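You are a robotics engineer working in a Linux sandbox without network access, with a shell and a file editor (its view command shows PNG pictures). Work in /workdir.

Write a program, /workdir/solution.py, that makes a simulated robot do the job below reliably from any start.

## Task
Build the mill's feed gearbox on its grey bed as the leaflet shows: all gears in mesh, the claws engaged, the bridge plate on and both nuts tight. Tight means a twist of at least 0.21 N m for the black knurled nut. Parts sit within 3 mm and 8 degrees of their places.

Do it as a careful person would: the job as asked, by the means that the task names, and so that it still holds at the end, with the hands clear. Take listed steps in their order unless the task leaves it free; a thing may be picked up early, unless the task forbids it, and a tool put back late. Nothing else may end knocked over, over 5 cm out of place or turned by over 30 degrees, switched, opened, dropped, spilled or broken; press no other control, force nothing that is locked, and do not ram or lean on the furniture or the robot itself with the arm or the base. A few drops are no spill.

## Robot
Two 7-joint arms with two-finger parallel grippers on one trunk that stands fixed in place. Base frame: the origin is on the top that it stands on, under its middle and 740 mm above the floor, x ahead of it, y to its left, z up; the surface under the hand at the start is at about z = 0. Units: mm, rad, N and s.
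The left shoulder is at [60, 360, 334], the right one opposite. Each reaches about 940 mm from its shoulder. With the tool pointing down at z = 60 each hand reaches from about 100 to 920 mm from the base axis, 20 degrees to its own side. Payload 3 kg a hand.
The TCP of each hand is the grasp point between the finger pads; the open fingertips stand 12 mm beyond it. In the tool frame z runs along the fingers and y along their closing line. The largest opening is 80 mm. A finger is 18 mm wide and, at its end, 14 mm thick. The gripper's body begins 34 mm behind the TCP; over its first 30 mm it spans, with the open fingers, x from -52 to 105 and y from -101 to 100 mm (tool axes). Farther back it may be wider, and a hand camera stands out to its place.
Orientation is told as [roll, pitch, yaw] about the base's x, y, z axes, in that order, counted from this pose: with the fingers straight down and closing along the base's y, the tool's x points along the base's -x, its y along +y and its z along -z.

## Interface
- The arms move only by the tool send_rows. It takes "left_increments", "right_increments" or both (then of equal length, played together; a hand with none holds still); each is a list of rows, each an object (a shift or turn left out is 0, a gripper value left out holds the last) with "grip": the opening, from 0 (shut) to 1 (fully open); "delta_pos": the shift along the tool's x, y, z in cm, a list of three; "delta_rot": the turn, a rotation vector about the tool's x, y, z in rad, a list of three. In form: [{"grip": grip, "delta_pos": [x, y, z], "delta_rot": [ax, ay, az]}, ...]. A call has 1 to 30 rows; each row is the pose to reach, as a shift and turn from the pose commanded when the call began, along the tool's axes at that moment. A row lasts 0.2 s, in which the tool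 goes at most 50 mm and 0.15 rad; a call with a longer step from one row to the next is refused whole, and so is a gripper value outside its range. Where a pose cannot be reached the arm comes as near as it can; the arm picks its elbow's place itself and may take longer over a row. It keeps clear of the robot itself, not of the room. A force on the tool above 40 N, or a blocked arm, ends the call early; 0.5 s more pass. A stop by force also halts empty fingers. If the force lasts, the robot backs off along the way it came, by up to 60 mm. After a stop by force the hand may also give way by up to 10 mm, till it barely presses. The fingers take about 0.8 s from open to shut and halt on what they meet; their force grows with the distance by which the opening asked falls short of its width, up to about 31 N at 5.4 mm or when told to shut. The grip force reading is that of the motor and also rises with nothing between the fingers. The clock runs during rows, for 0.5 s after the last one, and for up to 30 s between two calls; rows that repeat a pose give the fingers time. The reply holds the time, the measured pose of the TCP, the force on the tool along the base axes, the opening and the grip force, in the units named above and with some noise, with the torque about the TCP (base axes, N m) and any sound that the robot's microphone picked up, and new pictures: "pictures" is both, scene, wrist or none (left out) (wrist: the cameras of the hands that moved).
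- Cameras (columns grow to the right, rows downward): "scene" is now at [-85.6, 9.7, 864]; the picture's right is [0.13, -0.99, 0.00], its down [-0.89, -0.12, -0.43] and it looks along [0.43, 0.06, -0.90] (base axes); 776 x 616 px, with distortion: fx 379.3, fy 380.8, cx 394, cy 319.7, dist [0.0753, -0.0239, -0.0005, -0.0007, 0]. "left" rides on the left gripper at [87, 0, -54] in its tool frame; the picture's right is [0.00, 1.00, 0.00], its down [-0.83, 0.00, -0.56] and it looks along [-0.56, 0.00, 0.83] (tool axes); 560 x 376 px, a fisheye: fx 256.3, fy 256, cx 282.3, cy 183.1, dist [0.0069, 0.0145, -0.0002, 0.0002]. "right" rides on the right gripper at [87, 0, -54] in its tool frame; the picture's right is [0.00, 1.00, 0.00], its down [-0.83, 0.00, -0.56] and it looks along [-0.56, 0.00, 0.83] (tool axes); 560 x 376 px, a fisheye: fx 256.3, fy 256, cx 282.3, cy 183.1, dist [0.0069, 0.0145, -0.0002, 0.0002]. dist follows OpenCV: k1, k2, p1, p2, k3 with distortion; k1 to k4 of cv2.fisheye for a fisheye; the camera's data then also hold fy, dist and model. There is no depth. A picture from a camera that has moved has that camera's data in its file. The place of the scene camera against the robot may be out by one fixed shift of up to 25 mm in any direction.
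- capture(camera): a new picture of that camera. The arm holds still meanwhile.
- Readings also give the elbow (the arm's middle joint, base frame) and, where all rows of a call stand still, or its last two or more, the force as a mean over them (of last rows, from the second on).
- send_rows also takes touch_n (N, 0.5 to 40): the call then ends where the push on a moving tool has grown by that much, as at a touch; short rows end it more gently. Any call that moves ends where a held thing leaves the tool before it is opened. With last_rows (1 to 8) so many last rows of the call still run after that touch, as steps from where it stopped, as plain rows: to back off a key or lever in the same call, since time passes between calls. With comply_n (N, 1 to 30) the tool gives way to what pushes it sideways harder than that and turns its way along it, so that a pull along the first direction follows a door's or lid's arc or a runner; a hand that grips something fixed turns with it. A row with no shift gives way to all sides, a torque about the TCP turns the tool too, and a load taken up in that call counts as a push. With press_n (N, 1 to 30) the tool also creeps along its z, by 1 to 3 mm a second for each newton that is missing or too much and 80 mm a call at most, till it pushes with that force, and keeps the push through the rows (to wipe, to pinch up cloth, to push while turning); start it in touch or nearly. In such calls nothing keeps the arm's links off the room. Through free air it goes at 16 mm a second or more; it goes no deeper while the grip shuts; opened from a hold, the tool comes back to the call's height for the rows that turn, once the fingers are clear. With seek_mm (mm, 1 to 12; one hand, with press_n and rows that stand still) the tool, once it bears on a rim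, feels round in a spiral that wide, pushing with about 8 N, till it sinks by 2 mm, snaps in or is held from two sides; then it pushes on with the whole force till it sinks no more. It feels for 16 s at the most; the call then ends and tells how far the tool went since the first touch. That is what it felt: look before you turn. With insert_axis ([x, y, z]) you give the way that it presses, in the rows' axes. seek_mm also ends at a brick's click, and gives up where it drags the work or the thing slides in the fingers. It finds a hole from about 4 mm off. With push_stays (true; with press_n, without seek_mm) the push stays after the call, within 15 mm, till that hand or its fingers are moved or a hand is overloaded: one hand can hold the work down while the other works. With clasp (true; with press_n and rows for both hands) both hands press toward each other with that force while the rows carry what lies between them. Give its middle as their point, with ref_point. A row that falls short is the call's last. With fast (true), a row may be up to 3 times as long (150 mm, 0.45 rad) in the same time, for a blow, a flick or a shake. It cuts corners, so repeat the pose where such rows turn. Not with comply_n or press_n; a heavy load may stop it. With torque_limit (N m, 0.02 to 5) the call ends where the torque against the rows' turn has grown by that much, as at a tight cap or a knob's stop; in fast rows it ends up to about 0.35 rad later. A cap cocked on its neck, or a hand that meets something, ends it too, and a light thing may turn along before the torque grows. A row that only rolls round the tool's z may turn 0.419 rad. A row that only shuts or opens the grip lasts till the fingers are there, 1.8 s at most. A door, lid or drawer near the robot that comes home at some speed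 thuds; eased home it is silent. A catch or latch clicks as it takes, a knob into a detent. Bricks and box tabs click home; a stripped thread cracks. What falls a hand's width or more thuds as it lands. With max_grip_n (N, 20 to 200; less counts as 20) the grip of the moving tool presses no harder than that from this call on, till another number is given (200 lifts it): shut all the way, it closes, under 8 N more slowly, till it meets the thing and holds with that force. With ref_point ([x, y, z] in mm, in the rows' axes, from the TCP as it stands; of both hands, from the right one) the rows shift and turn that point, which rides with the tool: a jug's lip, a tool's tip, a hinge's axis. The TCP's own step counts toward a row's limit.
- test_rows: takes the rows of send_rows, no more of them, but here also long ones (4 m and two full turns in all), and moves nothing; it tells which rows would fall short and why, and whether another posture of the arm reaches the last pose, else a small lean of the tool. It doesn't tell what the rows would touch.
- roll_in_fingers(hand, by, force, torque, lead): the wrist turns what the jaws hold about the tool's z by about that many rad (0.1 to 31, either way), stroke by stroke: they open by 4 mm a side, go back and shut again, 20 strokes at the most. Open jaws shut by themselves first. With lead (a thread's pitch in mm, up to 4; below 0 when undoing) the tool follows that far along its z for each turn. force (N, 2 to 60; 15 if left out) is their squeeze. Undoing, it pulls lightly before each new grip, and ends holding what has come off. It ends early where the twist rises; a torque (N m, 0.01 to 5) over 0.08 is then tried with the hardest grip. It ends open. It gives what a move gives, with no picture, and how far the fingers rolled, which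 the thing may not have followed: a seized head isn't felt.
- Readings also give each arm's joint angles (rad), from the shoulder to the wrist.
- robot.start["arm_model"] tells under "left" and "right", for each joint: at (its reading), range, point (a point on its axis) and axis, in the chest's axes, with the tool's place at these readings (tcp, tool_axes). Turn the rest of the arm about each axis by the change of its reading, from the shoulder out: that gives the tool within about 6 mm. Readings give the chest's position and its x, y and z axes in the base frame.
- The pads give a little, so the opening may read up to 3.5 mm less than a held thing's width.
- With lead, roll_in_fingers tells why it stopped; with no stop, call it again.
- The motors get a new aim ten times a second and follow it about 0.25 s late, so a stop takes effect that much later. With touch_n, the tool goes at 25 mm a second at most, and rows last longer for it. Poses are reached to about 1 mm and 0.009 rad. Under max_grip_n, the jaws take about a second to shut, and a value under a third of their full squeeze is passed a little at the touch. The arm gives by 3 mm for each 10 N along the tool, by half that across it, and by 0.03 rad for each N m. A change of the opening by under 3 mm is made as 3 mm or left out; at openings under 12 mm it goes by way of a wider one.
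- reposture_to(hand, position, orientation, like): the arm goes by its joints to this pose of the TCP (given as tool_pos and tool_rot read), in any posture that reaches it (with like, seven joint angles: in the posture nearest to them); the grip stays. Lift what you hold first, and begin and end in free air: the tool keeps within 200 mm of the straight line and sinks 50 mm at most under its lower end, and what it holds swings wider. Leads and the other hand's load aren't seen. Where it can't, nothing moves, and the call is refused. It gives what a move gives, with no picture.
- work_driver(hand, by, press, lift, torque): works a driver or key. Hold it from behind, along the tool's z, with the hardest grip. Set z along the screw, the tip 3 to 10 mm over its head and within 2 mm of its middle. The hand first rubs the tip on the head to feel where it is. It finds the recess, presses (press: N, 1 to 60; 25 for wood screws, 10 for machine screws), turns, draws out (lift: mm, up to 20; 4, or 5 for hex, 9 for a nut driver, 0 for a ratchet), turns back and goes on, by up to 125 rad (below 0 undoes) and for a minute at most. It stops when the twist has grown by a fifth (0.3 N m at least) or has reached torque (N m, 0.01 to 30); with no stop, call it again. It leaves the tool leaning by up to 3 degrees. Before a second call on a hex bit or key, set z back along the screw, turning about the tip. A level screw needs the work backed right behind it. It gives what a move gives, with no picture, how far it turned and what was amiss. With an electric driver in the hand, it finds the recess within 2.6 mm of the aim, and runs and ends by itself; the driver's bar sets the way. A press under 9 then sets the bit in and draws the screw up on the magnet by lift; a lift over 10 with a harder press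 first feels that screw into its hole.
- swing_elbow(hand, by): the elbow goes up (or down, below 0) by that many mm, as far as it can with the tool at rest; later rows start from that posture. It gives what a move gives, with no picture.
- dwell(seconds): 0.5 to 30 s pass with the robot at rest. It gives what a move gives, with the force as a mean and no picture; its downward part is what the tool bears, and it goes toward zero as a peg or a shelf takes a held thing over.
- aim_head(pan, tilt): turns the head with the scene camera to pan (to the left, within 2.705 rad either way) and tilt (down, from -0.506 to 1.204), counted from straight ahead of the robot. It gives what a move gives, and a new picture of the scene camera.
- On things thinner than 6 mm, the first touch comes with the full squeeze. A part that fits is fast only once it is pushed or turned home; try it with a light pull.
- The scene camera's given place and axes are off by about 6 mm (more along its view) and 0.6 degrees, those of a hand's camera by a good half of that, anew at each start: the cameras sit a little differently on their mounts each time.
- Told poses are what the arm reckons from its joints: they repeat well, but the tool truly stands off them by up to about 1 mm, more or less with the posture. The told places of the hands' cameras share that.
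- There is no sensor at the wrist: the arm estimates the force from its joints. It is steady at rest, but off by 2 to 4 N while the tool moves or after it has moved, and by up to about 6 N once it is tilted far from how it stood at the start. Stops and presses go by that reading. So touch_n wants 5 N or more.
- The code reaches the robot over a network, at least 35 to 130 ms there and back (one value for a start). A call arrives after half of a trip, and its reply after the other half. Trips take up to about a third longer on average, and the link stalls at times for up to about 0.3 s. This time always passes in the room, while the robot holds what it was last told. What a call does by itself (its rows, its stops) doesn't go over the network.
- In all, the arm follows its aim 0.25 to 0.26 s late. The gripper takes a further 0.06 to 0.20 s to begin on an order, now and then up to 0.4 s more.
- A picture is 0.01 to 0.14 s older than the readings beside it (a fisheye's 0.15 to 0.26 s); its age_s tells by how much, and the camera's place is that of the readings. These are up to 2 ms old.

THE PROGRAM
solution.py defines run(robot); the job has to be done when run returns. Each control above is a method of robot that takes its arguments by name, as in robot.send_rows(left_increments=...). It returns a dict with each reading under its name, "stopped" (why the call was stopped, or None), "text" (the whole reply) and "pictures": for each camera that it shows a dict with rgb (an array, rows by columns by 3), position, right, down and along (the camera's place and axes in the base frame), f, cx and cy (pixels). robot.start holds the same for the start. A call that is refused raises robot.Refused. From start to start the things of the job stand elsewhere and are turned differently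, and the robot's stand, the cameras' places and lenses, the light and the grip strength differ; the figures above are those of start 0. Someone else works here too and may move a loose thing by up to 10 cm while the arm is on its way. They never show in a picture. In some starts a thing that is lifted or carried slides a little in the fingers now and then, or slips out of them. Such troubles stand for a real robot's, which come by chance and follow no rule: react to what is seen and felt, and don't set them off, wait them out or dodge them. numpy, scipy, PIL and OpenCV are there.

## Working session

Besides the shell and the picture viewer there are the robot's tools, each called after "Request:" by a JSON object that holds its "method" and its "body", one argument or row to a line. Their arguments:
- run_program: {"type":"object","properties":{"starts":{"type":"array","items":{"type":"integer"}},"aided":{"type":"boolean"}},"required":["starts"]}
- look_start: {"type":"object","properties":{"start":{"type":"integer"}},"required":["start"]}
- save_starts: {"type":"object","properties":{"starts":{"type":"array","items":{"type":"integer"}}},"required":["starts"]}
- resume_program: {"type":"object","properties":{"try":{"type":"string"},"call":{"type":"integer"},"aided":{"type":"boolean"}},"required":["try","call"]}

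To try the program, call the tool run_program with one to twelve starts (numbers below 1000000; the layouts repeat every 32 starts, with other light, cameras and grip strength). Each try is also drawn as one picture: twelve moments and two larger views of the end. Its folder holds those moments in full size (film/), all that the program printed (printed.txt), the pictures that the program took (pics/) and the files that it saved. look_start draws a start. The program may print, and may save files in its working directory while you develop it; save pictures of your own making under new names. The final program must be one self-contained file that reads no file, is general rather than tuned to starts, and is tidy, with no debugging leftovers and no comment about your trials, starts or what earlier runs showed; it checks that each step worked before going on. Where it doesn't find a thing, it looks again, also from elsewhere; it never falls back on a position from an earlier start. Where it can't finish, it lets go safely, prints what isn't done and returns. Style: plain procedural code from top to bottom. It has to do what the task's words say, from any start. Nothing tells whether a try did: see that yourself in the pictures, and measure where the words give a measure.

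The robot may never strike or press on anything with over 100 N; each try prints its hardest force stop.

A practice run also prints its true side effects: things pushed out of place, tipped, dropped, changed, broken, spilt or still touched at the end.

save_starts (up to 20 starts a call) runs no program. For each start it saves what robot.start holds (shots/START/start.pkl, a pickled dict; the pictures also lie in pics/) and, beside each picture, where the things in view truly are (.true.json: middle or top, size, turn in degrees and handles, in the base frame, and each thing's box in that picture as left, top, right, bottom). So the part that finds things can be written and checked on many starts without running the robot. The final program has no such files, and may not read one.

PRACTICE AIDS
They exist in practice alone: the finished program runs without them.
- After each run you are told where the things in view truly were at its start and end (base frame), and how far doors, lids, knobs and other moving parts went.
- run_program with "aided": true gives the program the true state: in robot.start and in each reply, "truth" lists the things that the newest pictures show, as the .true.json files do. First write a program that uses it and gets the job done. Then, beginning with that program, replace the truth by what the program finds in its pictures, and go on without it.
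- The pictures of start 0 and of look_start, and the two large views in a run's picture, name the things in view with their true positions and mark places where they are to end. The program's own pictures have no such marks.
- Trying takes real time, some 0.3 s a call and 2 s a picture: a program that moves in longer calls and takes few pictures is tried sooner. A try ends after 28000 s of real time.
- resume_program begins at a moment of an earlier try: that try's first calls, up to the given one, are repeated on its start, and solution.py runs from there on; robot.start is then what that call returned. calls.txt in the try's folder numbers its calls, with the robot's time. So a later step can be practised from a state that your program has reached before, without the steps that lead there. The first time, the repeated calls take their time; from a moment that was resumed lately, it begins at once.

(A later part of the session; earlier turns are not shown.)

```bash
cd /workdir; wc -l src/*.py; cat runs/050_start122/log.txt | head -80
```

```text
   253 src/a_head.py
   185 src/b_arm.py
   117 src/c_see.py
    88 src/d_fit.py
   157 src/e_survey.py
   143 src/f_plan.py
   278 src/f_refind.py
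   590 src/g_steps.py
    79 src/x_kin.py
    60 src/x_vis.py
    41 src/y_dbg.py
    21 src/z_drop.py
     5 src/z_peek.py
     9 src/z_survey.py
    40 src/z_t1.py
     7 src/z_t2.py
    19 src/z_t3.py
    37 src/z_t4.py
    40 src/z_t5.py
    26 src/z_t6.py
    35 src/z_t7.py
    28 src/z_t8.py
    18 src/z_t9.py
  2276 total
send_rows left [292.3 154.2 195.1] [ 2.15  0.12 -1.28  2.52 -0.04  1.36 -0.2 ] [ 2.13  0.05 -1.32  2.45 -0.1   1.46 -0.15] 258.9 [[631.0, 150.0, 133.0]]
reposture_to left [145.  853.  380.1] [ 2.13  0.05 -1.32  2.45 -0.1   1.46 -0.15] [-1.36 -0.18 -0.04  2.15 -0.01  1.17  0.01] 265.7 []
   way not clear [ 520.3 -554.6  379.9] [355.08 355.91 194.85] [99. 99. 99. 99. 69. 50. 33. 24.  9. -1. -5. -8. -7. -3.  3. 10. 26. 22. 41. 60. 99. 99. 99. 99. 99.]
reposture_to right [ 446.6 -524.1  280.1] [-0.36 -0.18 -0.04  2.15 -0.01  1.17  0.01] [-0.36 -0.32 -0.04  2.56 -0.02  0.9   0.01] 267.4 []
reposture_to right [354.9 355.4 195.1] [-0.36 -0.32 -0.04  2.56 -0.02  0.9   0.01] [ 0.8   0.83  0.46  1.33 -0.03  0.88 -1.09] 270.7 [[631.0, 150.0, 133.0]]
send_rows right [230.9 355.5 164.6] [ 0.8   0.83  0.46  1.33 -0.03  0.88 -1.09] [ 0.64  0.9   0.82  1.55 -0.41  0.77 -0.89] 272.9 []
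send_rows right [231.1 355.6 164.7] [ 0.64  0.9   0.82  1.55 -0.41  0.77 -0.89] [ 0.64  0.9   0.82  1.55 -0.41  0.77 -0.89] 275.0 []
send_rows right [231.1 355.6 164.7] [ 0.64  0.9   0.82  1.55 -0.41  0.77 -0.89] [ 0.64  0.9   0.82  1.55 -0.41  0.77 -0.89] 276.1 []
send_rows right [231.3 356.3 127.6] [ 0.64  0.9   0.82  1.55 -0.41  0.77 -0.89] [ 0.66  0.95  0.79  1.55 -0.44  0.72 -0.9 ] 277.8 []
send_rows right [231.5 355.6 127.4] [ 0.66  0.95  0.79  1.55 -0.44  0.72 -0.9 ] [ 0.66  0.95  0.79  1.55 -0.44  0.72 -0.9 ] 278.9 []
   fit axle [229.74 357.31   6.  ] moved [-1.5  1.5  0. ] 0.00 score 0.70 truth 0.7
send_rows right [229.5 357.8 127.2] [ 0.66  0.95  0.79  1.55 -0.44  0.72 -0.9 ] [ 0.67  0.95  0.78  1.54 -0.44  0.72 -0.89] 279.9 []
```

```bash
cd /workdir; cat src/a_head.py src/b_arm.py
```

```text
"""Builds the mill's feed gearbox on its bed. Lengths are in mm, angles in rad, forces in N."""
import cv2
import numpy as np
from scipy.optimize import least_squares
from scipy.spatial import KDTree
from scipy.spatial.transform import Rotation
import pickle, time  #DBG

UP = np.array([0., 0., 1.])
LEVEL = np.eye(3)[:2]
RING = np.array([(np.cos(angle), np.sin(angle), 0.) for angle in np.arange(36) * np.pi / 18])
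ALL_YAWS = np.arange(24) * np.pi / 12

# The robot.
HANDS = ('right', 'left')
OTHER = {'right': 'left', 'left': 'right'}
SIDE = {'right': 1, 'left': -1}
DOWNWARD = np.diag([-1., 1., -1.])      # the tool's axes at roll = pitch = yaw = 0
UPPER_ARM, ELBOW_CRANK, FOREARM, WRIST_CRANK, HAND_LENGTH = 316., 82.5, 384., 88., 206.7
MOUNT = np.array([87., 0., -54.]), np.array([[0., -.827, -.5622], [1., 0., 0.], [0., -.5622, .827]])
BRACKET = (80., 36.)                            # how far the mast's bracket hides the bench, ahead and sideways
TRAVEL_HEIGHT, APPROACH_HEIGHT = 195., 165.     # of the TCP, for moves by the joints and for straight ones
TILTS = (0., .2, .35, -.35, .5, -.45, .6, -.55, .7, .8, .9, 1., 1.1)    # of the hand, where it cannot come straight down
DIPS = (-.42, -.55)                             # tilts in which it takes a lying part to stand it up
FINGER_ROOM, NARROW_ROOM = 14., 2.              # how much wider than a part the fingers come down
RELEASE_ROOM = 9.                               # and go up
MOST_SLIDE = 6.5                                # by which a part may have slid down in the fingers
DETOUR_COST = 20.                               # of putting a part down and taking it again
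NUT_GRIP = 30.                                  # which limits the twist on a nut

# Where a hand looks over the bench from: angle toward the other arm, distance from its shoulder, height and tilt.
NEAR_SPOTS = [(inward, 400., 300., .45) for inward in (-.35, .15, .65, 1.15)]
FAR_SPOTS = [(inward, 540., 290., .25) for inward in (1.1, .6, .1, -.5)] + [(inward, 400., 300., .45) for inward in (-.9, -1.45)]

# The bed. Places on it are counted along its length from the middle axle, positive toward the nearer stud.
BED_MIDDLE, BED_TOP, HOLE_RADIUS = -7.5, 20., 5.2
AXLE_PLACES, AXLE_TOP = (52.5, 0., -52.5), 81.
STUD_PLACES, STUD_TOP, THREAD_PITCH = (100., -115.), 86., 1.25
STAND_PLACES, STAND_FLOOR = (-40., 0., 40.), 6.
KIT_REACH = 440.        # the kit lies within this distance to either side of its bed
WALL_DISTANCE = 470.    # behind the bed

# Colours as middle and spread of (log brightness, log red/green, log blue/green) against the mat.
COLOURS = {
    'mat': ((0., 0., 0.), (2., .07, .06)),
    'grey': ((.25, .17, .11), (.3, .06, .06)),
    'bright': ((.85, .19, .15), (.33, .06, .06)),
    'black': ((-.2, .17, .18), (.35, .07, .07)),
    'cream': ((.75, .25, 0.), (.35, .06, .07)),
    'brass': ((.3, .38, -.85), (.6, .14, .3)),
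    'copper': ((-.1, .56, -.3), (.6, .17, .2)),
    'wood': ((.1, .46, -.28), (.35, .08, .1)),
    'blue': ((0., .03, .33), (.6, .1, .11)),
}

# The things as they stand upright, with heights from their foot.
#   size: length, width and height of a flat thing      body: (radius, bottom, top) of a round thing's cylinders
#   rims: (radius, height) of its sharp edges           teeth: their number and outer radius
#   face: (inner radius, outer radius, height) of the coloured face by which it is known
#   grips: (width between the fingers, height of the TCP, steepest tilt of the hand)
#   lying: height of the foot and slope of the axis when it lies on its side
THINGS = {
    'bed': dict(size=(265., 84., BED_TOP), colour='grey'),
    'lugs': dict(size=(310., 26., 10.), colour='grey'),
    'stand': dict(size=(128., 48., 20.), colour='wood'),
    'plate': dict(size=(244., 30., 10.), colour='bright', grips=[(30., 13.5, .35)]),
    'stud': dict(body=[(4., 0., 66.)], rims=[(3., 66.)]),
    'axle': dict(body=[(5., 0., 76.)], rims=[(2.9, 0.), (2.9, 76.)], colour='bright', face=(0., 3., 76.),
                 grips=[(10., 63., 1.1)], lying=(5., 0.), reversible=True),
    'bush': dict(body=[(12.4, 0., 4.), (7.9, 4., 47.)], colour='copper', face=(4.5, 8., 47.),
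                 rims=[(5., 0.), (12.4, 0.), (12.4, 4.), (7.9, 46.8), (5., 46.8)],
                 grips=[(16., 42., 1.1)], lying=(12.7, -.104)),
    'black gear': dict(body=[(14.5, 0., 12.), (12.2, 12., 42.)], teeth=(14, 20.), colour='black', face=(8.5, 12.2, 42.),
                       rims=[(8.2, 0.), (14.5, 0.), (14.5, 11.2), (12.2, 41.3), (8.2, 41.3)],
                       grips=[(24., 39., 1.1)], lying=(22., -.24)),
    'steel gear': dict(body=[(31.7, 0., 12.), (13.6, 12., 18.)], teeth=(28, 37.5), colour='bright', face=(14., 32., 12.), height=23.,
                       rims=[(8.1, 0.), (31.7, 0.), (31.7, 11.), (13.6, 17.2), (8.1, 17.2)],
                       grips=[(27., 24.7, .35), (74., 13.5, .85)], lying=(37., 0.)),
    'spacer': dict(body=[(12.3, 0., 23.)], colour='bright', face=(8.5, 12.3, 22.5),
                   rims=[(8.1, 0.), (12.3, 0.), (12.3, 22.1), (8.1, 22.1)],
                   grips=[(24., 26., 1.)], lying=(12., 0.), reversible=True),
    'brass gear': dict(body=[(17., 5., 17.), (12., 17., 24.)], teeth=(16, 22.5), colour='brass',
                       face=(9., 18., 20.), rims=[(8.1, 5.5), (17., 5.5), (17., 16.3), (12., 23.3), (8.1, 23.3)],
                       grips=[(44., 19., 1.), (24., 30., .35)], lying=(22., 0.)),
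    'cream gear': dict(body=[(29.3, 0., 12.), (13.6, 12., 19.)], teeth=(26, 35.), colour='cream', face=(9., 30., 12.),
                       rims=[(8.1, 0.), (29.3, 0.), (29.3, 11.), (13.6, 18.), (8.1, 18.)],
                       grips=[(69., 13.5, .85), (27., 25., .35)], lying=(34.5, 0.)),
    'pillar': dict(body=[(10.2, 0., 48.)], colour='blue', face=(4., 10.3, 47.5),
                   rims=[(4., 0.), (10.2, 0.), (10.2, 47.2), (4., 47.2)],
                   grips=[(20., 42., 1.1)], lying=(10., 0.), reversible=True),
    'nut': dict(body=[(8.7, 0., 5.), (14.8, 5., 17.)], colour='black', face=(5., 14.4, 17.),
                rims=[(4.4, .3), (8.7, .3), (8.7, 5.), (14.8, 5.5), (14.8, 16.2), (4.4, 16.2)],
                grips=[(29., 17., 1.)], lying=(14.6, 0.)),
}

# The leaflet's steps as (part, place on the bed, height of the part's foot when it is home).
STEPS = ([('axle', along, 5.) for along in AXLE_PLACES] + [('bush', along, 20.) for along in AXLE_PLACES] +
         [('black gear', 52.5, 24.), ('steel gear', 0., 24.), ('spacer', -52.5, 24.), ('brass gear', 0., 42.),
          ('cream gear', -52.5, 47.)] + [('pillar', along, 20.) for along in STUD_PLACES] +
         [('plate', BED_MIDDLE, 68.)] + [('nut', along, 78.) for along in STUD_PLACES])

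# Parts that may have to be turned to go home: between which heights teeth or claws meet end on, and the turns to try.
TURNS = {'steel gear': (10.7, 13.3, (.11, .055, -.055, .028, -.083, .083, -.028)),
         'cream gear': (10.7, 13.3, (.12, .06, -.06, .03, -.09, .09, -.03)),
         'brass gear': (2., 9.5, (.7, -.7, .35, -.35, 1.05, -1.05)),
         'plate': (0., 0., (.012, -.012, .024, -.024))}

S = {}      # all that the program has learnt so far


class Stuck(Exception):
    """A step cannot be finished."""


class Dropped(Exception):
    """The part has left the fingers."""


# ---------------------------------------------------------------- geometry

def turn(axis, angle):
    x, y, z = axis
    k = np.array([[0., -z, y], [z, 0., -x], [-y, x, 0.]])
    return np.eye(3) + np.sin(angle) * k + (1 - np.cos(angle)) * k @ k


def turn_vector(matrix):
    return cv2.Rodrigues(matrix)[0].ravel()


def dot(a, b):
    return np.sum(a * b, -1, keepdims=True)


def unit(vector):
    return vector / np.sqrt(dot(vector, vector))


def wrap(angle, period=2 * np.pi):
    return (angle + period / 2) % period - period / 2


def heading(angle):
    return np.stack([np.cos(angle), np.sin(angle), np.zeros_like(angle)], -1)


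def bearing(vector):
    return float(np.arctan2(vector[1], vector[0]))


def at_height(point, z):
    return np.array([point[0], point[1], z], float)


def apart(a, b):
    return float(np.hypot(a[0] - b[0], a[1] - b[1]))


def floor_grid(centre, reach_x, reach_y, cell):
    xs, ys = (centre[axis] + np.linspace(-reach, reach, round(2 * reach / cell) + 1) for axis, reach in enumerate((reach_x, reach_y)))
    return np.dstack(np.meshgrid(xs, ys, [0.], indexing='ij'))


def yaw_of(axes):
    return bearing(axes[:, 1]) - np.pi / 2


def tool_axes(yaw, tilt=0.):
    """Fingers down; a tilt about the closing line lifts the camera's side of the hand."""
    return turn(UP, yaw) @ turn((0., 1., 0.), tilt) @ DOWNWARD


# ---------------------------------------------------------------- things
# A thing has a kind, the place of its foot, a yaw, and a lean by which its top is tipped toward that yaw.

def add_thing(kind, place, yaw=0., loose=True):
    S['things'].append(dict(kind=kind, place=place, yaw=yaw, lean=0., loose=loose, failed=set()))
    return S['things'][-1]


def is_flat(kind):
    return 'size' in THINGS[kind]


def height_of(kind):
    return THINGS[kind]['size'][2] if is_flat(kind) else THINGS[kind].get('height', THINGS[kind]['body'][-1][2])


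def axes_of(thing):
    return turn(UP, thing['yaw']) @ turn((0., 1., 0.), thing['lean'])


def middle_of(thing):
    return thing['place'] + axes_of(thing)[:, 2] * height_of(thing['kind']) / 2


def shell(kind):
    """The cylinders of a round thing, teeth included."""
    body = THINGS[kind]['body']
    widest = max(body)[0]
    return [(THINGS[kind].get('teeth', (0, widest))[1] if radius == widest else radius, bottom, top) for radius, bottom, top in body]


def column(radius, bottom, top):
    rings = [(r, top) for r in np.arange(radius, 0, -8.)] + [(radius, z) for z in np.arange(bottom, top - 3, 10.)]
    return np.vstack([r * RING[::1 if r > 14 else 3] + z * UP for r, z in rings])


def cloud(thing):
    """Points on the outside of a thing."""
    if is_flat(thing['kind']):
        length, width, top = THINGS[thing['kind']]['size']
        face = floor_grid((0, 0), length / 2, width / 2, 4.)
        edge = np.vstack([face[0], face[-1], face[:, 0], face[:, -1]])
        points = np.vstack([face.reshape(-1, 3) + top * UP] + [edge + z * UP for z in np.arange(0., top, 5.)])
    else:
        points = np.vstack([column(*piece) for piece in shell(thing['kind'])])
    return thing['place'] + points @ axes_of(thing).T


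def top_of(thing):
    return cloud(thing)[:, 2].max()


def footprint(thing, points, margin):
    """Which of these points lie within the margin of a thing, seen from above."""
    kind = thing['kind']
    local = np.abs((points - middle_of(thing)) @ turn(UP, thing['yaw']))[..., :2]
    if is_flat(kind):
        return (local - np.array(THINGS[kind]['size'][:2]) / 2).max(-1) < margin
    if is_lying(thing):
        return (local - (height_of(kind) / 2, max(shell(kind))[0])).max(-1) < margin
    return np.linalg.norm(local, axis=-1) < max(shell(kind))[0] + margin


def is_lying(thing):
    return 0 < thing['lean'] < np.pi


def is_on_pin(thing):
    return thing['place'][2] > BED_TOP and not thing['lean'] and not is_flat(thing['kind'])


def others_than(thing):
    return [other for other in S['things'] if other is not thing]


def on_bed(hand, along, z=0.):
    """A point over the bed's middle line, as that arm reckons it."""
    x, y, yaw = S['bed'][hand]
    return np.array([x, y, z]) + along * heading(yaw)


# ---------------------------------------------------------------- the arms

def call(name, **arguments):
    reply = getattr(S['robot'], name)(**arguments)
    if 'left_tool_pos' in reply:
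        S['reading'] = reply
    if reply.get('stopped') and 'touch_n' not in arguments and 'torque_limit' not in arguments: log('   STOP', name, reply['stopped'][:150], [pose(h)[0] for h in HANDS])  #DBG
    if 'sound' in reply.get('text', ''): log('   SOUND', reply['text'][reply['text'].find('sound'):][:80])  #DBG
    return reply


def pose(hand):
    reading = S['reading']
    axes = Rotation.from_euler('xyz', reading[hand + '_tool_rot']).as_matrix() @ DOWNWARD
    return np.array(reading[hand + '_tool_pos']), axes


def opening(hand):
    return S['reading'][hand + '_gripper_width']


def shoulder(hand):
    return np.array(S['model'][hand]['point'][0]) + S['chest']


def around_shoulder(hand, inward, distance, z, tilt=0.):
    """The pose at that angle (toward the other arm) and distance from a shoulder, with the camera on the near side."""
    angle = SIDE[hand] * inward
    return at_height(shoulder(hand) + distance * heading(angle), z), tool_axes(angle, tilt)


def posture(hand, pos, axes):
    """The easiest joint angles for a pose and how strained they are, or None where there are none.
    They are sought over the last joint's range and both ways of the wrist. The left arm mirrors the right."""
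    mirror = np.array([1., SIDE[hand], 1.])
    tool_x, tool_y, tool_z = (axes * np.outer(mirror, mirror)).T
    q7 = np.tile(np.arange(-3.4, 1.85, .1), 2)[:, None]
    crank = np.sin(q7) * tool_y - np.cos(q7) * tool_x
    wrist = (pos - shoulder(hand)) * mirror - HAND_LENGTH * tool_z - WRIST_CRANK * crank

    bends = np.linspace(3.1, .5, 60)
    along = FOREARM + UPPER_ARM * np.cos(bends) + ELBOW_CRANK * np.sin(bends)
    across = ELBOW_CRANK * (np.cos(bends) - 1) - UPPER_ARM * np.sin(bends)
    span = np.sqrt(dot(wrist, wrist))
    q4, along, across = (np.interp(span, np.hypot(along, across), table) for table in (bends, along, across))

    ratio = along / np.hypot(dot(wrist, crank), dot(wrist, tool_z))
    way = np.repeat([-1, 1], len(q7) // 2)[:, None]
    q6 = wrap(np.arctan2(dot(wrist, crank), dot(wrist, tool_z)) + way * np.arccos(np.minimum(ratio, 1)))
    forearm = np.cos(q6) * tool_z + np.sin(q6) * crank
    fore_x = (wrist - along * forearm) / across
    upper, upper_x = np.cos(q4) * forearm - np.sin(q4) * fore_x, np.sin(q4) * forearm + np.cos(q4) * fore_x
    wrist_x = np.sin(q6) * tool_z - np.cos(q6) * crank
    q5 = np.arctan2(dot(wrist_x, np.cross(forearm, fore_x)), dot(wrist_x, fore_x))
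    lean = np.where(dot(upper * (1, 1, 0), wrist) < 0, -1, 1)
    q1 = np.arctan2(lean * upper[:, 1:2], lean * upper[:, :1])
    q2 = lean * np.arccos(np.clip(upper[:, 2:], -1, 1))
    hinge = heading(q1[:, 0] + np.pi / 2)
    q3 = np.arctan2(dot(upper_x, hinge), dot(upper_x, np.cross(hinge, upper)))

    joints = np.hstack([q1, q2, q3, q4, q5, q6, q7])
    low, high = np.transpose(S['model'][hand]['range'])
    elbow_height = UPPER_ARM * upper[:, 2] + ELBOW_CRANK * upper_x[:, 2]
    valid = ((joints > low + .035) & (joints < high - .035)).all(1) & (ratio[:, 0] < 1) & (q4[:, 0] > .62)
    valid &= (elbow_height > 0) & (np.abs(q5[:, 0]) < 1.7) & (wrist[:, 2] + shoulder(hand)[2] > 150)
    if not valid.any():
        return None
    twisted = np.abs(q5) * (1.5 + 200 * np.maximum(q4 - 2.9, 0))
    strain = (320 - elbow_height) / 80 + (twisted + .15 * (q7 + .7) ** 2 + 6 * np.maximum(np.abs(q4 - 1.9) - .9, 0))[:, 0]
    best = np.where(valid, strain, np.inf).argmin()
    return joints[best], strain[best]


def tool_pose(hand, joints):
    model = S['model'][hand]
    pos, axes = np.array(model['tcp']), np.transpose(model['tool_axes'])
    for point, axis, angle in list(zip(model['point'], model['axis'], joints - model['at']))[::-1]:
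        pos, axes = point + turn(axis, angle) @ (pos - point), turn(axis, angle) @ axes
    return pos + S['chest'], axes


def check_hold(hand):
    held = S['held']
    if held and held['hand'] == hand:
        if 'left the tool' in (S['reading']['stopped'] or '') or opening(hand) < held['width'] - 5:
            raise Dropped


def jump(hand, pos, axes):
    """Goes to a pose by the joints, if the way is clear. Tells whether it got there."""
    found = posture(hand, pos, axes)
    if found is None or not way_is_clear(hand, found[0]):
        return False
    try:
        reply = call('reposture_to', hand=hand, position=pos.tolist(), like=found[0].tolist(),
                     orientation=Rotation.from_matrix(axes @ DOWNWARD).as_euler('xyz').tolist())
    except S['robot'].Refused as refusal:
        log('   refused', hand, pose(hand)[0], pos, np.array(S['reading'][hand + '_joint angles']), found[0], refusal)  #DBG
        return False
    arrived = not reply['stopped'] and np.linalg.norm(pose(hand)[0] - pos) < 5
    S['aim'][hand] = (pos, axes) if arrived else pose(hand)
    check_hold(hand)
    return arrived


def row_to(hand, pos, axes, share=1.):
    start, start_axes = S['aim'][hand]
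    return dict(delta_pos=(share * start_axes.T @ (pos - start) / 10).tolist(),
                delta_rot=(share * turn_vector(start_axes.T @ axes)).tolist())


def can_reach(hand, *poses):
    """Whether the hand can go straight from one of these poses to the next."""
    text = call('test_rows', **{hand + '_increments': [row_to(hand, *goal) for goal in poses]})['text']
    if 'fall short' in text: log('   test_rows', hand, poses[-1][0], text[text.find('row '):][:110])  #DBG
    return 'fall short' not in text


def has_posture(hand, pos, axes):
    """Whether the robot has any posture for that pose which is clear of its own body."""
    text = call('test_rows', **{hand + '_increments': [row_to(hand, pos, axes)]})['text']
    if 'no clear posture' in text: log('   no posture', hand, pos, '%.2f' % yaw_of(axes))  #DBG
    return 'no clear posture' not in text


def move(hand, pos=None, axes=None, width=None, step=40., rest=0, **options):
    """Goes straight to a pose in steps, sets the opening, and then holds still for some rows. Tells whether it got there."""
    start, start_axes = S['aim'][hand]
    pos = start if pos is None else pos
    axes = start_axes if axes is None else axes
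    steps = max(np.linalg.norm(pos - start) / step, np.linalg.norm(turn_vector(start_axes.T @ axes)) / .12)
    count = int(np.clip(np.ceil(steps), 1, 30 - rest))
    rows = [row_to(hand, pos, axes, min(number / count, 1)) for number in range(1, count + rest + 1)]
    if width is not None:
        rows = [dict(row, grip=float(np.clip(width / 80, 0, 1))) for row in rows]
    reply = call('send_rows', **{hand + '_increments': rows}, **options)
    arrived = not reply['stopped'] and np.linalg.norm(pose(hand)[0] - pos) < 4
    S['aim'][hand] = (pos, axes) if arrived and 'press_n' not in options else pose(hand)
    check_hold(hand)
    return arrived


def set_opening(hand, width):
    move(hand, width=width, rest=3)


def rise(hand, z=APPROACH_HEIGHT):
    pos = S['aim'][hand][0]
    if pos[2] < z - 1:
        move(hand, at_height(pos, z))


def place_of(hand, foot):
    """Where a foot is that rides with the hand and is given in the tool's axes."""
    pos, axes = pose(hand)
    return pos + axes @ foot


def carry(hand, foot, place, axes=None, **options):
    axes = S['aim'][hand][1] if axes is None else axes
    return move(hand, place - axes @ foot, axes, **options)


def lower(hand, foot, goal, z, step=2.):
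    """Lowers a foot over the goal till it is at z, or touches twice at one height. Returns its height."""
    touched_at = np.inf
    for _ in range(8):
        aim = max(place_of(hand, foot)[2] - 29 * step, z)
        arrived = carry(hand, foot, at_height(goal, aim), step=step, touch_n=8)
        height = place_of(hand, foot)[2]
        if height < z + 3 and (aim == z or not arrived) or not arrived and touched_at < height + 1.5:
            break
        if not arrived:
            touched_at = height
            carry(hand, foot, at_height(goal, height + 2))
    log('   down' if S['held'] else '   felt', place_of(hand, foot) - at_height(goal, 0), (S['reading']['stopped'] or '')[:18], S['reading'][hand + '_wrist_force'])  #DBG
    return height


def look(hand):
    move(hand, rest=1, pictures='wrist')
    keep(hand, S['reading']['pictures'][hand])  #DBG
    return make_view(hand, S['reading']['pictures'][hand], *pose(hand))
```

```bash
cd /workdir; cat src/f_plan.py
```

```text
# ---------------------------------------------------------------- keeping clear

def robot_body(hand, margin):
    """Points on the mast, the arms' bases and the other arm's shoulder."""
    mast = at_height(S['chest'], 0.)
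    pieces = [(mast, 55., 0., 15.), (mast, 37., 15., 140.), (mast - (35., 0., 0.), 37., 140., 450.),
              (shoulder(OTHER[hand]), 100., 240., 420.)]
    pieces += [(shoulder(arm), *piece) for arm in HANDS for piece in ((88., 0., 140.), (62., 140., 240.))]
    return np.vstack([at_height(centre, 0.) + column(radius + margin, *ends) for centre, radius, *ends in pieces])


def obstacles(hand, skip, steps=()):
    """Points on all that stands about, but for one thing, and on the parts of these steps as they will sit."""
    seated = [dict(kind=kind, place=on_bed(hand, along, seat), yaw=S['bed'][hand][2], lean=0.) for kind, along, seat in steps]
    return np.vstack([S['clutter'], robot_body(hand, 18. if steps else 0.)] + [cloud(thing) for thing in others_than(skip) + seated])


def gaps(points, pos, axes, width):
    """How far each piece of the hand is from the nearest of these points."""
    inner = min(width, 80.) / 2
    pieces = np.array([
        [(-9, inner, -10), (9, inner + 14, 12)],        # finger tips
        [(-11, inner, -34), (11, inner + 28, -10)],     # finger roots
        [(-20, 0, -100), (31, 102, -34)],               # body
        [(-31, 0, -100), (31, 50, -52)],                # palm
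        [(-53, 0, -100), (-20, 18, -42)],               # plug
        [(31, 0, -100), (106, 18, -42)],                # camera
    ], np.float32)
    local = np.float32((points - pos) @ axes)
    local = local[(np.abs(local + (0, 0, 120)) < (125, 125, 150)).all(1), None]
    local[..., 1] = np.abs(local[..., 1])
    x, y, z = local.transpose(2, 0, 1)
    wrist = np.maximum(np.hypot(x, y) - np.clip(-z / 2 - 3, 47, 64), z + 100)
    return np.hstack([np.maximum(pieces[:, 0] - local, local - pieces[:, 1]).max(2), wrist]).min(0, initial=99.)


def sees_past_mast(place, pos, axes):
    """Whether the bracket on the mast leaves the hand's camera a free line to that place."""
    line = np.linspace(place, pos + axes @ MOUNT[0], 12)[3:] - S['chest']
    return not (np.abs(line[:, :2]) < BRACKET).all(1).any()


def ways_to(hand, points, place, foot, width, tilt, yaws):
    """The poses, as (cost, position, axes), in which the hand can come down among these points till a foot
    (given in the tool's axes) is at that place; the roomiest and easiest first. Where there are few, finer turns are tried."""
    points = points[np.linalg.norm(points[:, :2] - place[:2], axis=1) < 330]
    ways, finer = [], []
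    for yaw in yaws:
        axes = tool_axes(yaw, tilt)
        pos = place - axes @ foot
        over = at_height(pos, APPROACH_HEIGHT)
        low = sees_past_mast(place, pos, axes) and posture(hand, pos, axes)
        high = low and posture(hand, over, axes)
        if high:
            room = np.minimum(gaps(points, pos, axes, width), gaps(points, over, axes, 80.))
            if room.min() > 0:
                ways.append((10 * np.exp(-room / 4).sum() + max(low[1], high[1]) + 4 * abs(tilt), pos, axes))
            if room.min() > -6 and yaws is ALL_YAWS:
                finer += [yaw + change for change in (-.1, -.05, .05, .1)]
    if finer and len(ways) < 6:
        ways += ways_to(hand, points, place, foot, width, tilt, finer)
    return sorted(ways, key=lambda way: way[0])


# ---------------------------------------------------------------- getting about

def in_the_open(hand, pos, axes):
    """The pose above and ahead of this one that is far enough from the robot's body for a move by the joints."""
    x = pos[0]
    for centre, radius in ((shoulder(OTHER[hand]), 295.), (S['chest'], 240.), (shoulder(hand), 310.)):
        if abs(pos[1] - centre[1]) < radius:
            x = max(x, centre[0] + np.sqrt(radius ** 2 - (pos[1] - centre[1]) ** 2))
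    spot = np.array([x, pos[1], max(pos[2], TRAVEL_HEIGHT)])
    return spot, turn(UP, bearing(spot - shoulder(hand)) - bearing(pos - shoulder(hand))) @ axes


def way_is_clear(hand, joints):
    """Whether the hand and its load pass all tall things when the arm goes evenly to these joint angles."""
    held = S['held'] if S['held'] and S['held']['hand'] == hand else dict(thing=None, points=np.zeros((1, 3)))
    points = np.vstack([S['clutter']] + [cloud(thing) for thing in others_than(held['thing'])])
    points = points[points[:, 2] > 40]
    tree, room = KDTree(points), []
    for between in np.linspace(S['reading'][hand + '_joint angles'], joints, 25):
        pos, axes = tool_pose(hand, between)
        room.append(min(gaps(points, pos, axes, 80.).min(), tree.query(pos + held['points'] @ axes.T, distance_upper_bound=30.)[0].min()))
    if min(room) < min(room[0], room[-1], 13.) - 1: log('   way not clear', pose(hand)[0], pos, np.array(room).round())  #DBG
    return min(room) >= min(room[0], room[-1], 13.) - 1


def withdraw(hand):
    rise(hand)
    pos, axes = S['aim'][hand]
    spot, spot_axes = in_the_open(hand, pos, axes)
    if np.linalg.norm(spot - pos) > 1:
        move(hand, spot, spot_axes)


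def swing(hand, pos, axes):
    """Takes a hand from wherever it is to a pose in the open. Where it needs room it goes by way of high points
    near the shoulder, and if need be in its easiest attitude."""
    withdraw(hand)
    start, start_axes = S['aim'][hand]
    for point, kept_axes in ((start, start_axes), (start, None), (pos, None), (pos, axes)):
        if jump(hand, pos, axes):
            return True
        spot, easy_axes = around_shoulder(hand, SIDE[hand] * bearing(point - shoulder(hand)), 420., 280.)
        jump(hand, in_the_open(hand, spot, easy_axes)[0], easy_axes if kept_axes is None else kept_axes)
    return jump(hand, pos, axes)


def make_way_for(hand):
    if S['working'] != hand:
        roomy = hand == 'right' or (S['bed'] and S['bed'][hand][1] < 150)
        swing(OTHER[hand], *around_shoulder(OTHER[hand], -1.4 if roomy else -.4, 500., 380.))
        S['working'] = hand


def travel(hand, pos, axes, *beyond):
    """Brings a hand to a pose over the bench from which it can go straight on to the poses beyond,
    with the other arm out of the way. Tells whether it got there."""
    spot, spot_axes = in_the_open(hand, pos, axes)
    if posture(hand, spot, spot_axes) is None:
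        return False
    make_way_for(hand)
    if not swing(hand, spot, spot_axes):
        return False
    if np.allclose(spot, pos) and not beyond:
        return True
    return can_reach(hand, (pos, axes), *beyond) and move(hand, pos, axes)


def come_over(hand, ways):
    """Brings the hand over its goal in the first of these ways that the robot can go down in. Tells whether it did."""
    tried = []
    for _, pos, axes in ways:
        make_way_for(hand)
        if len(tried) < 4 and all(abs(wrap(yaw_of(axes) - yaw)) > .12 for yaw in tried) and has_posture(hand, pos, axes):
            tried.append(yaw_of(axes))
            if travel(hand, at_height(pos, APPROACH_HEIGHT), axes, (pos, axes)):
                return True
    return False
```

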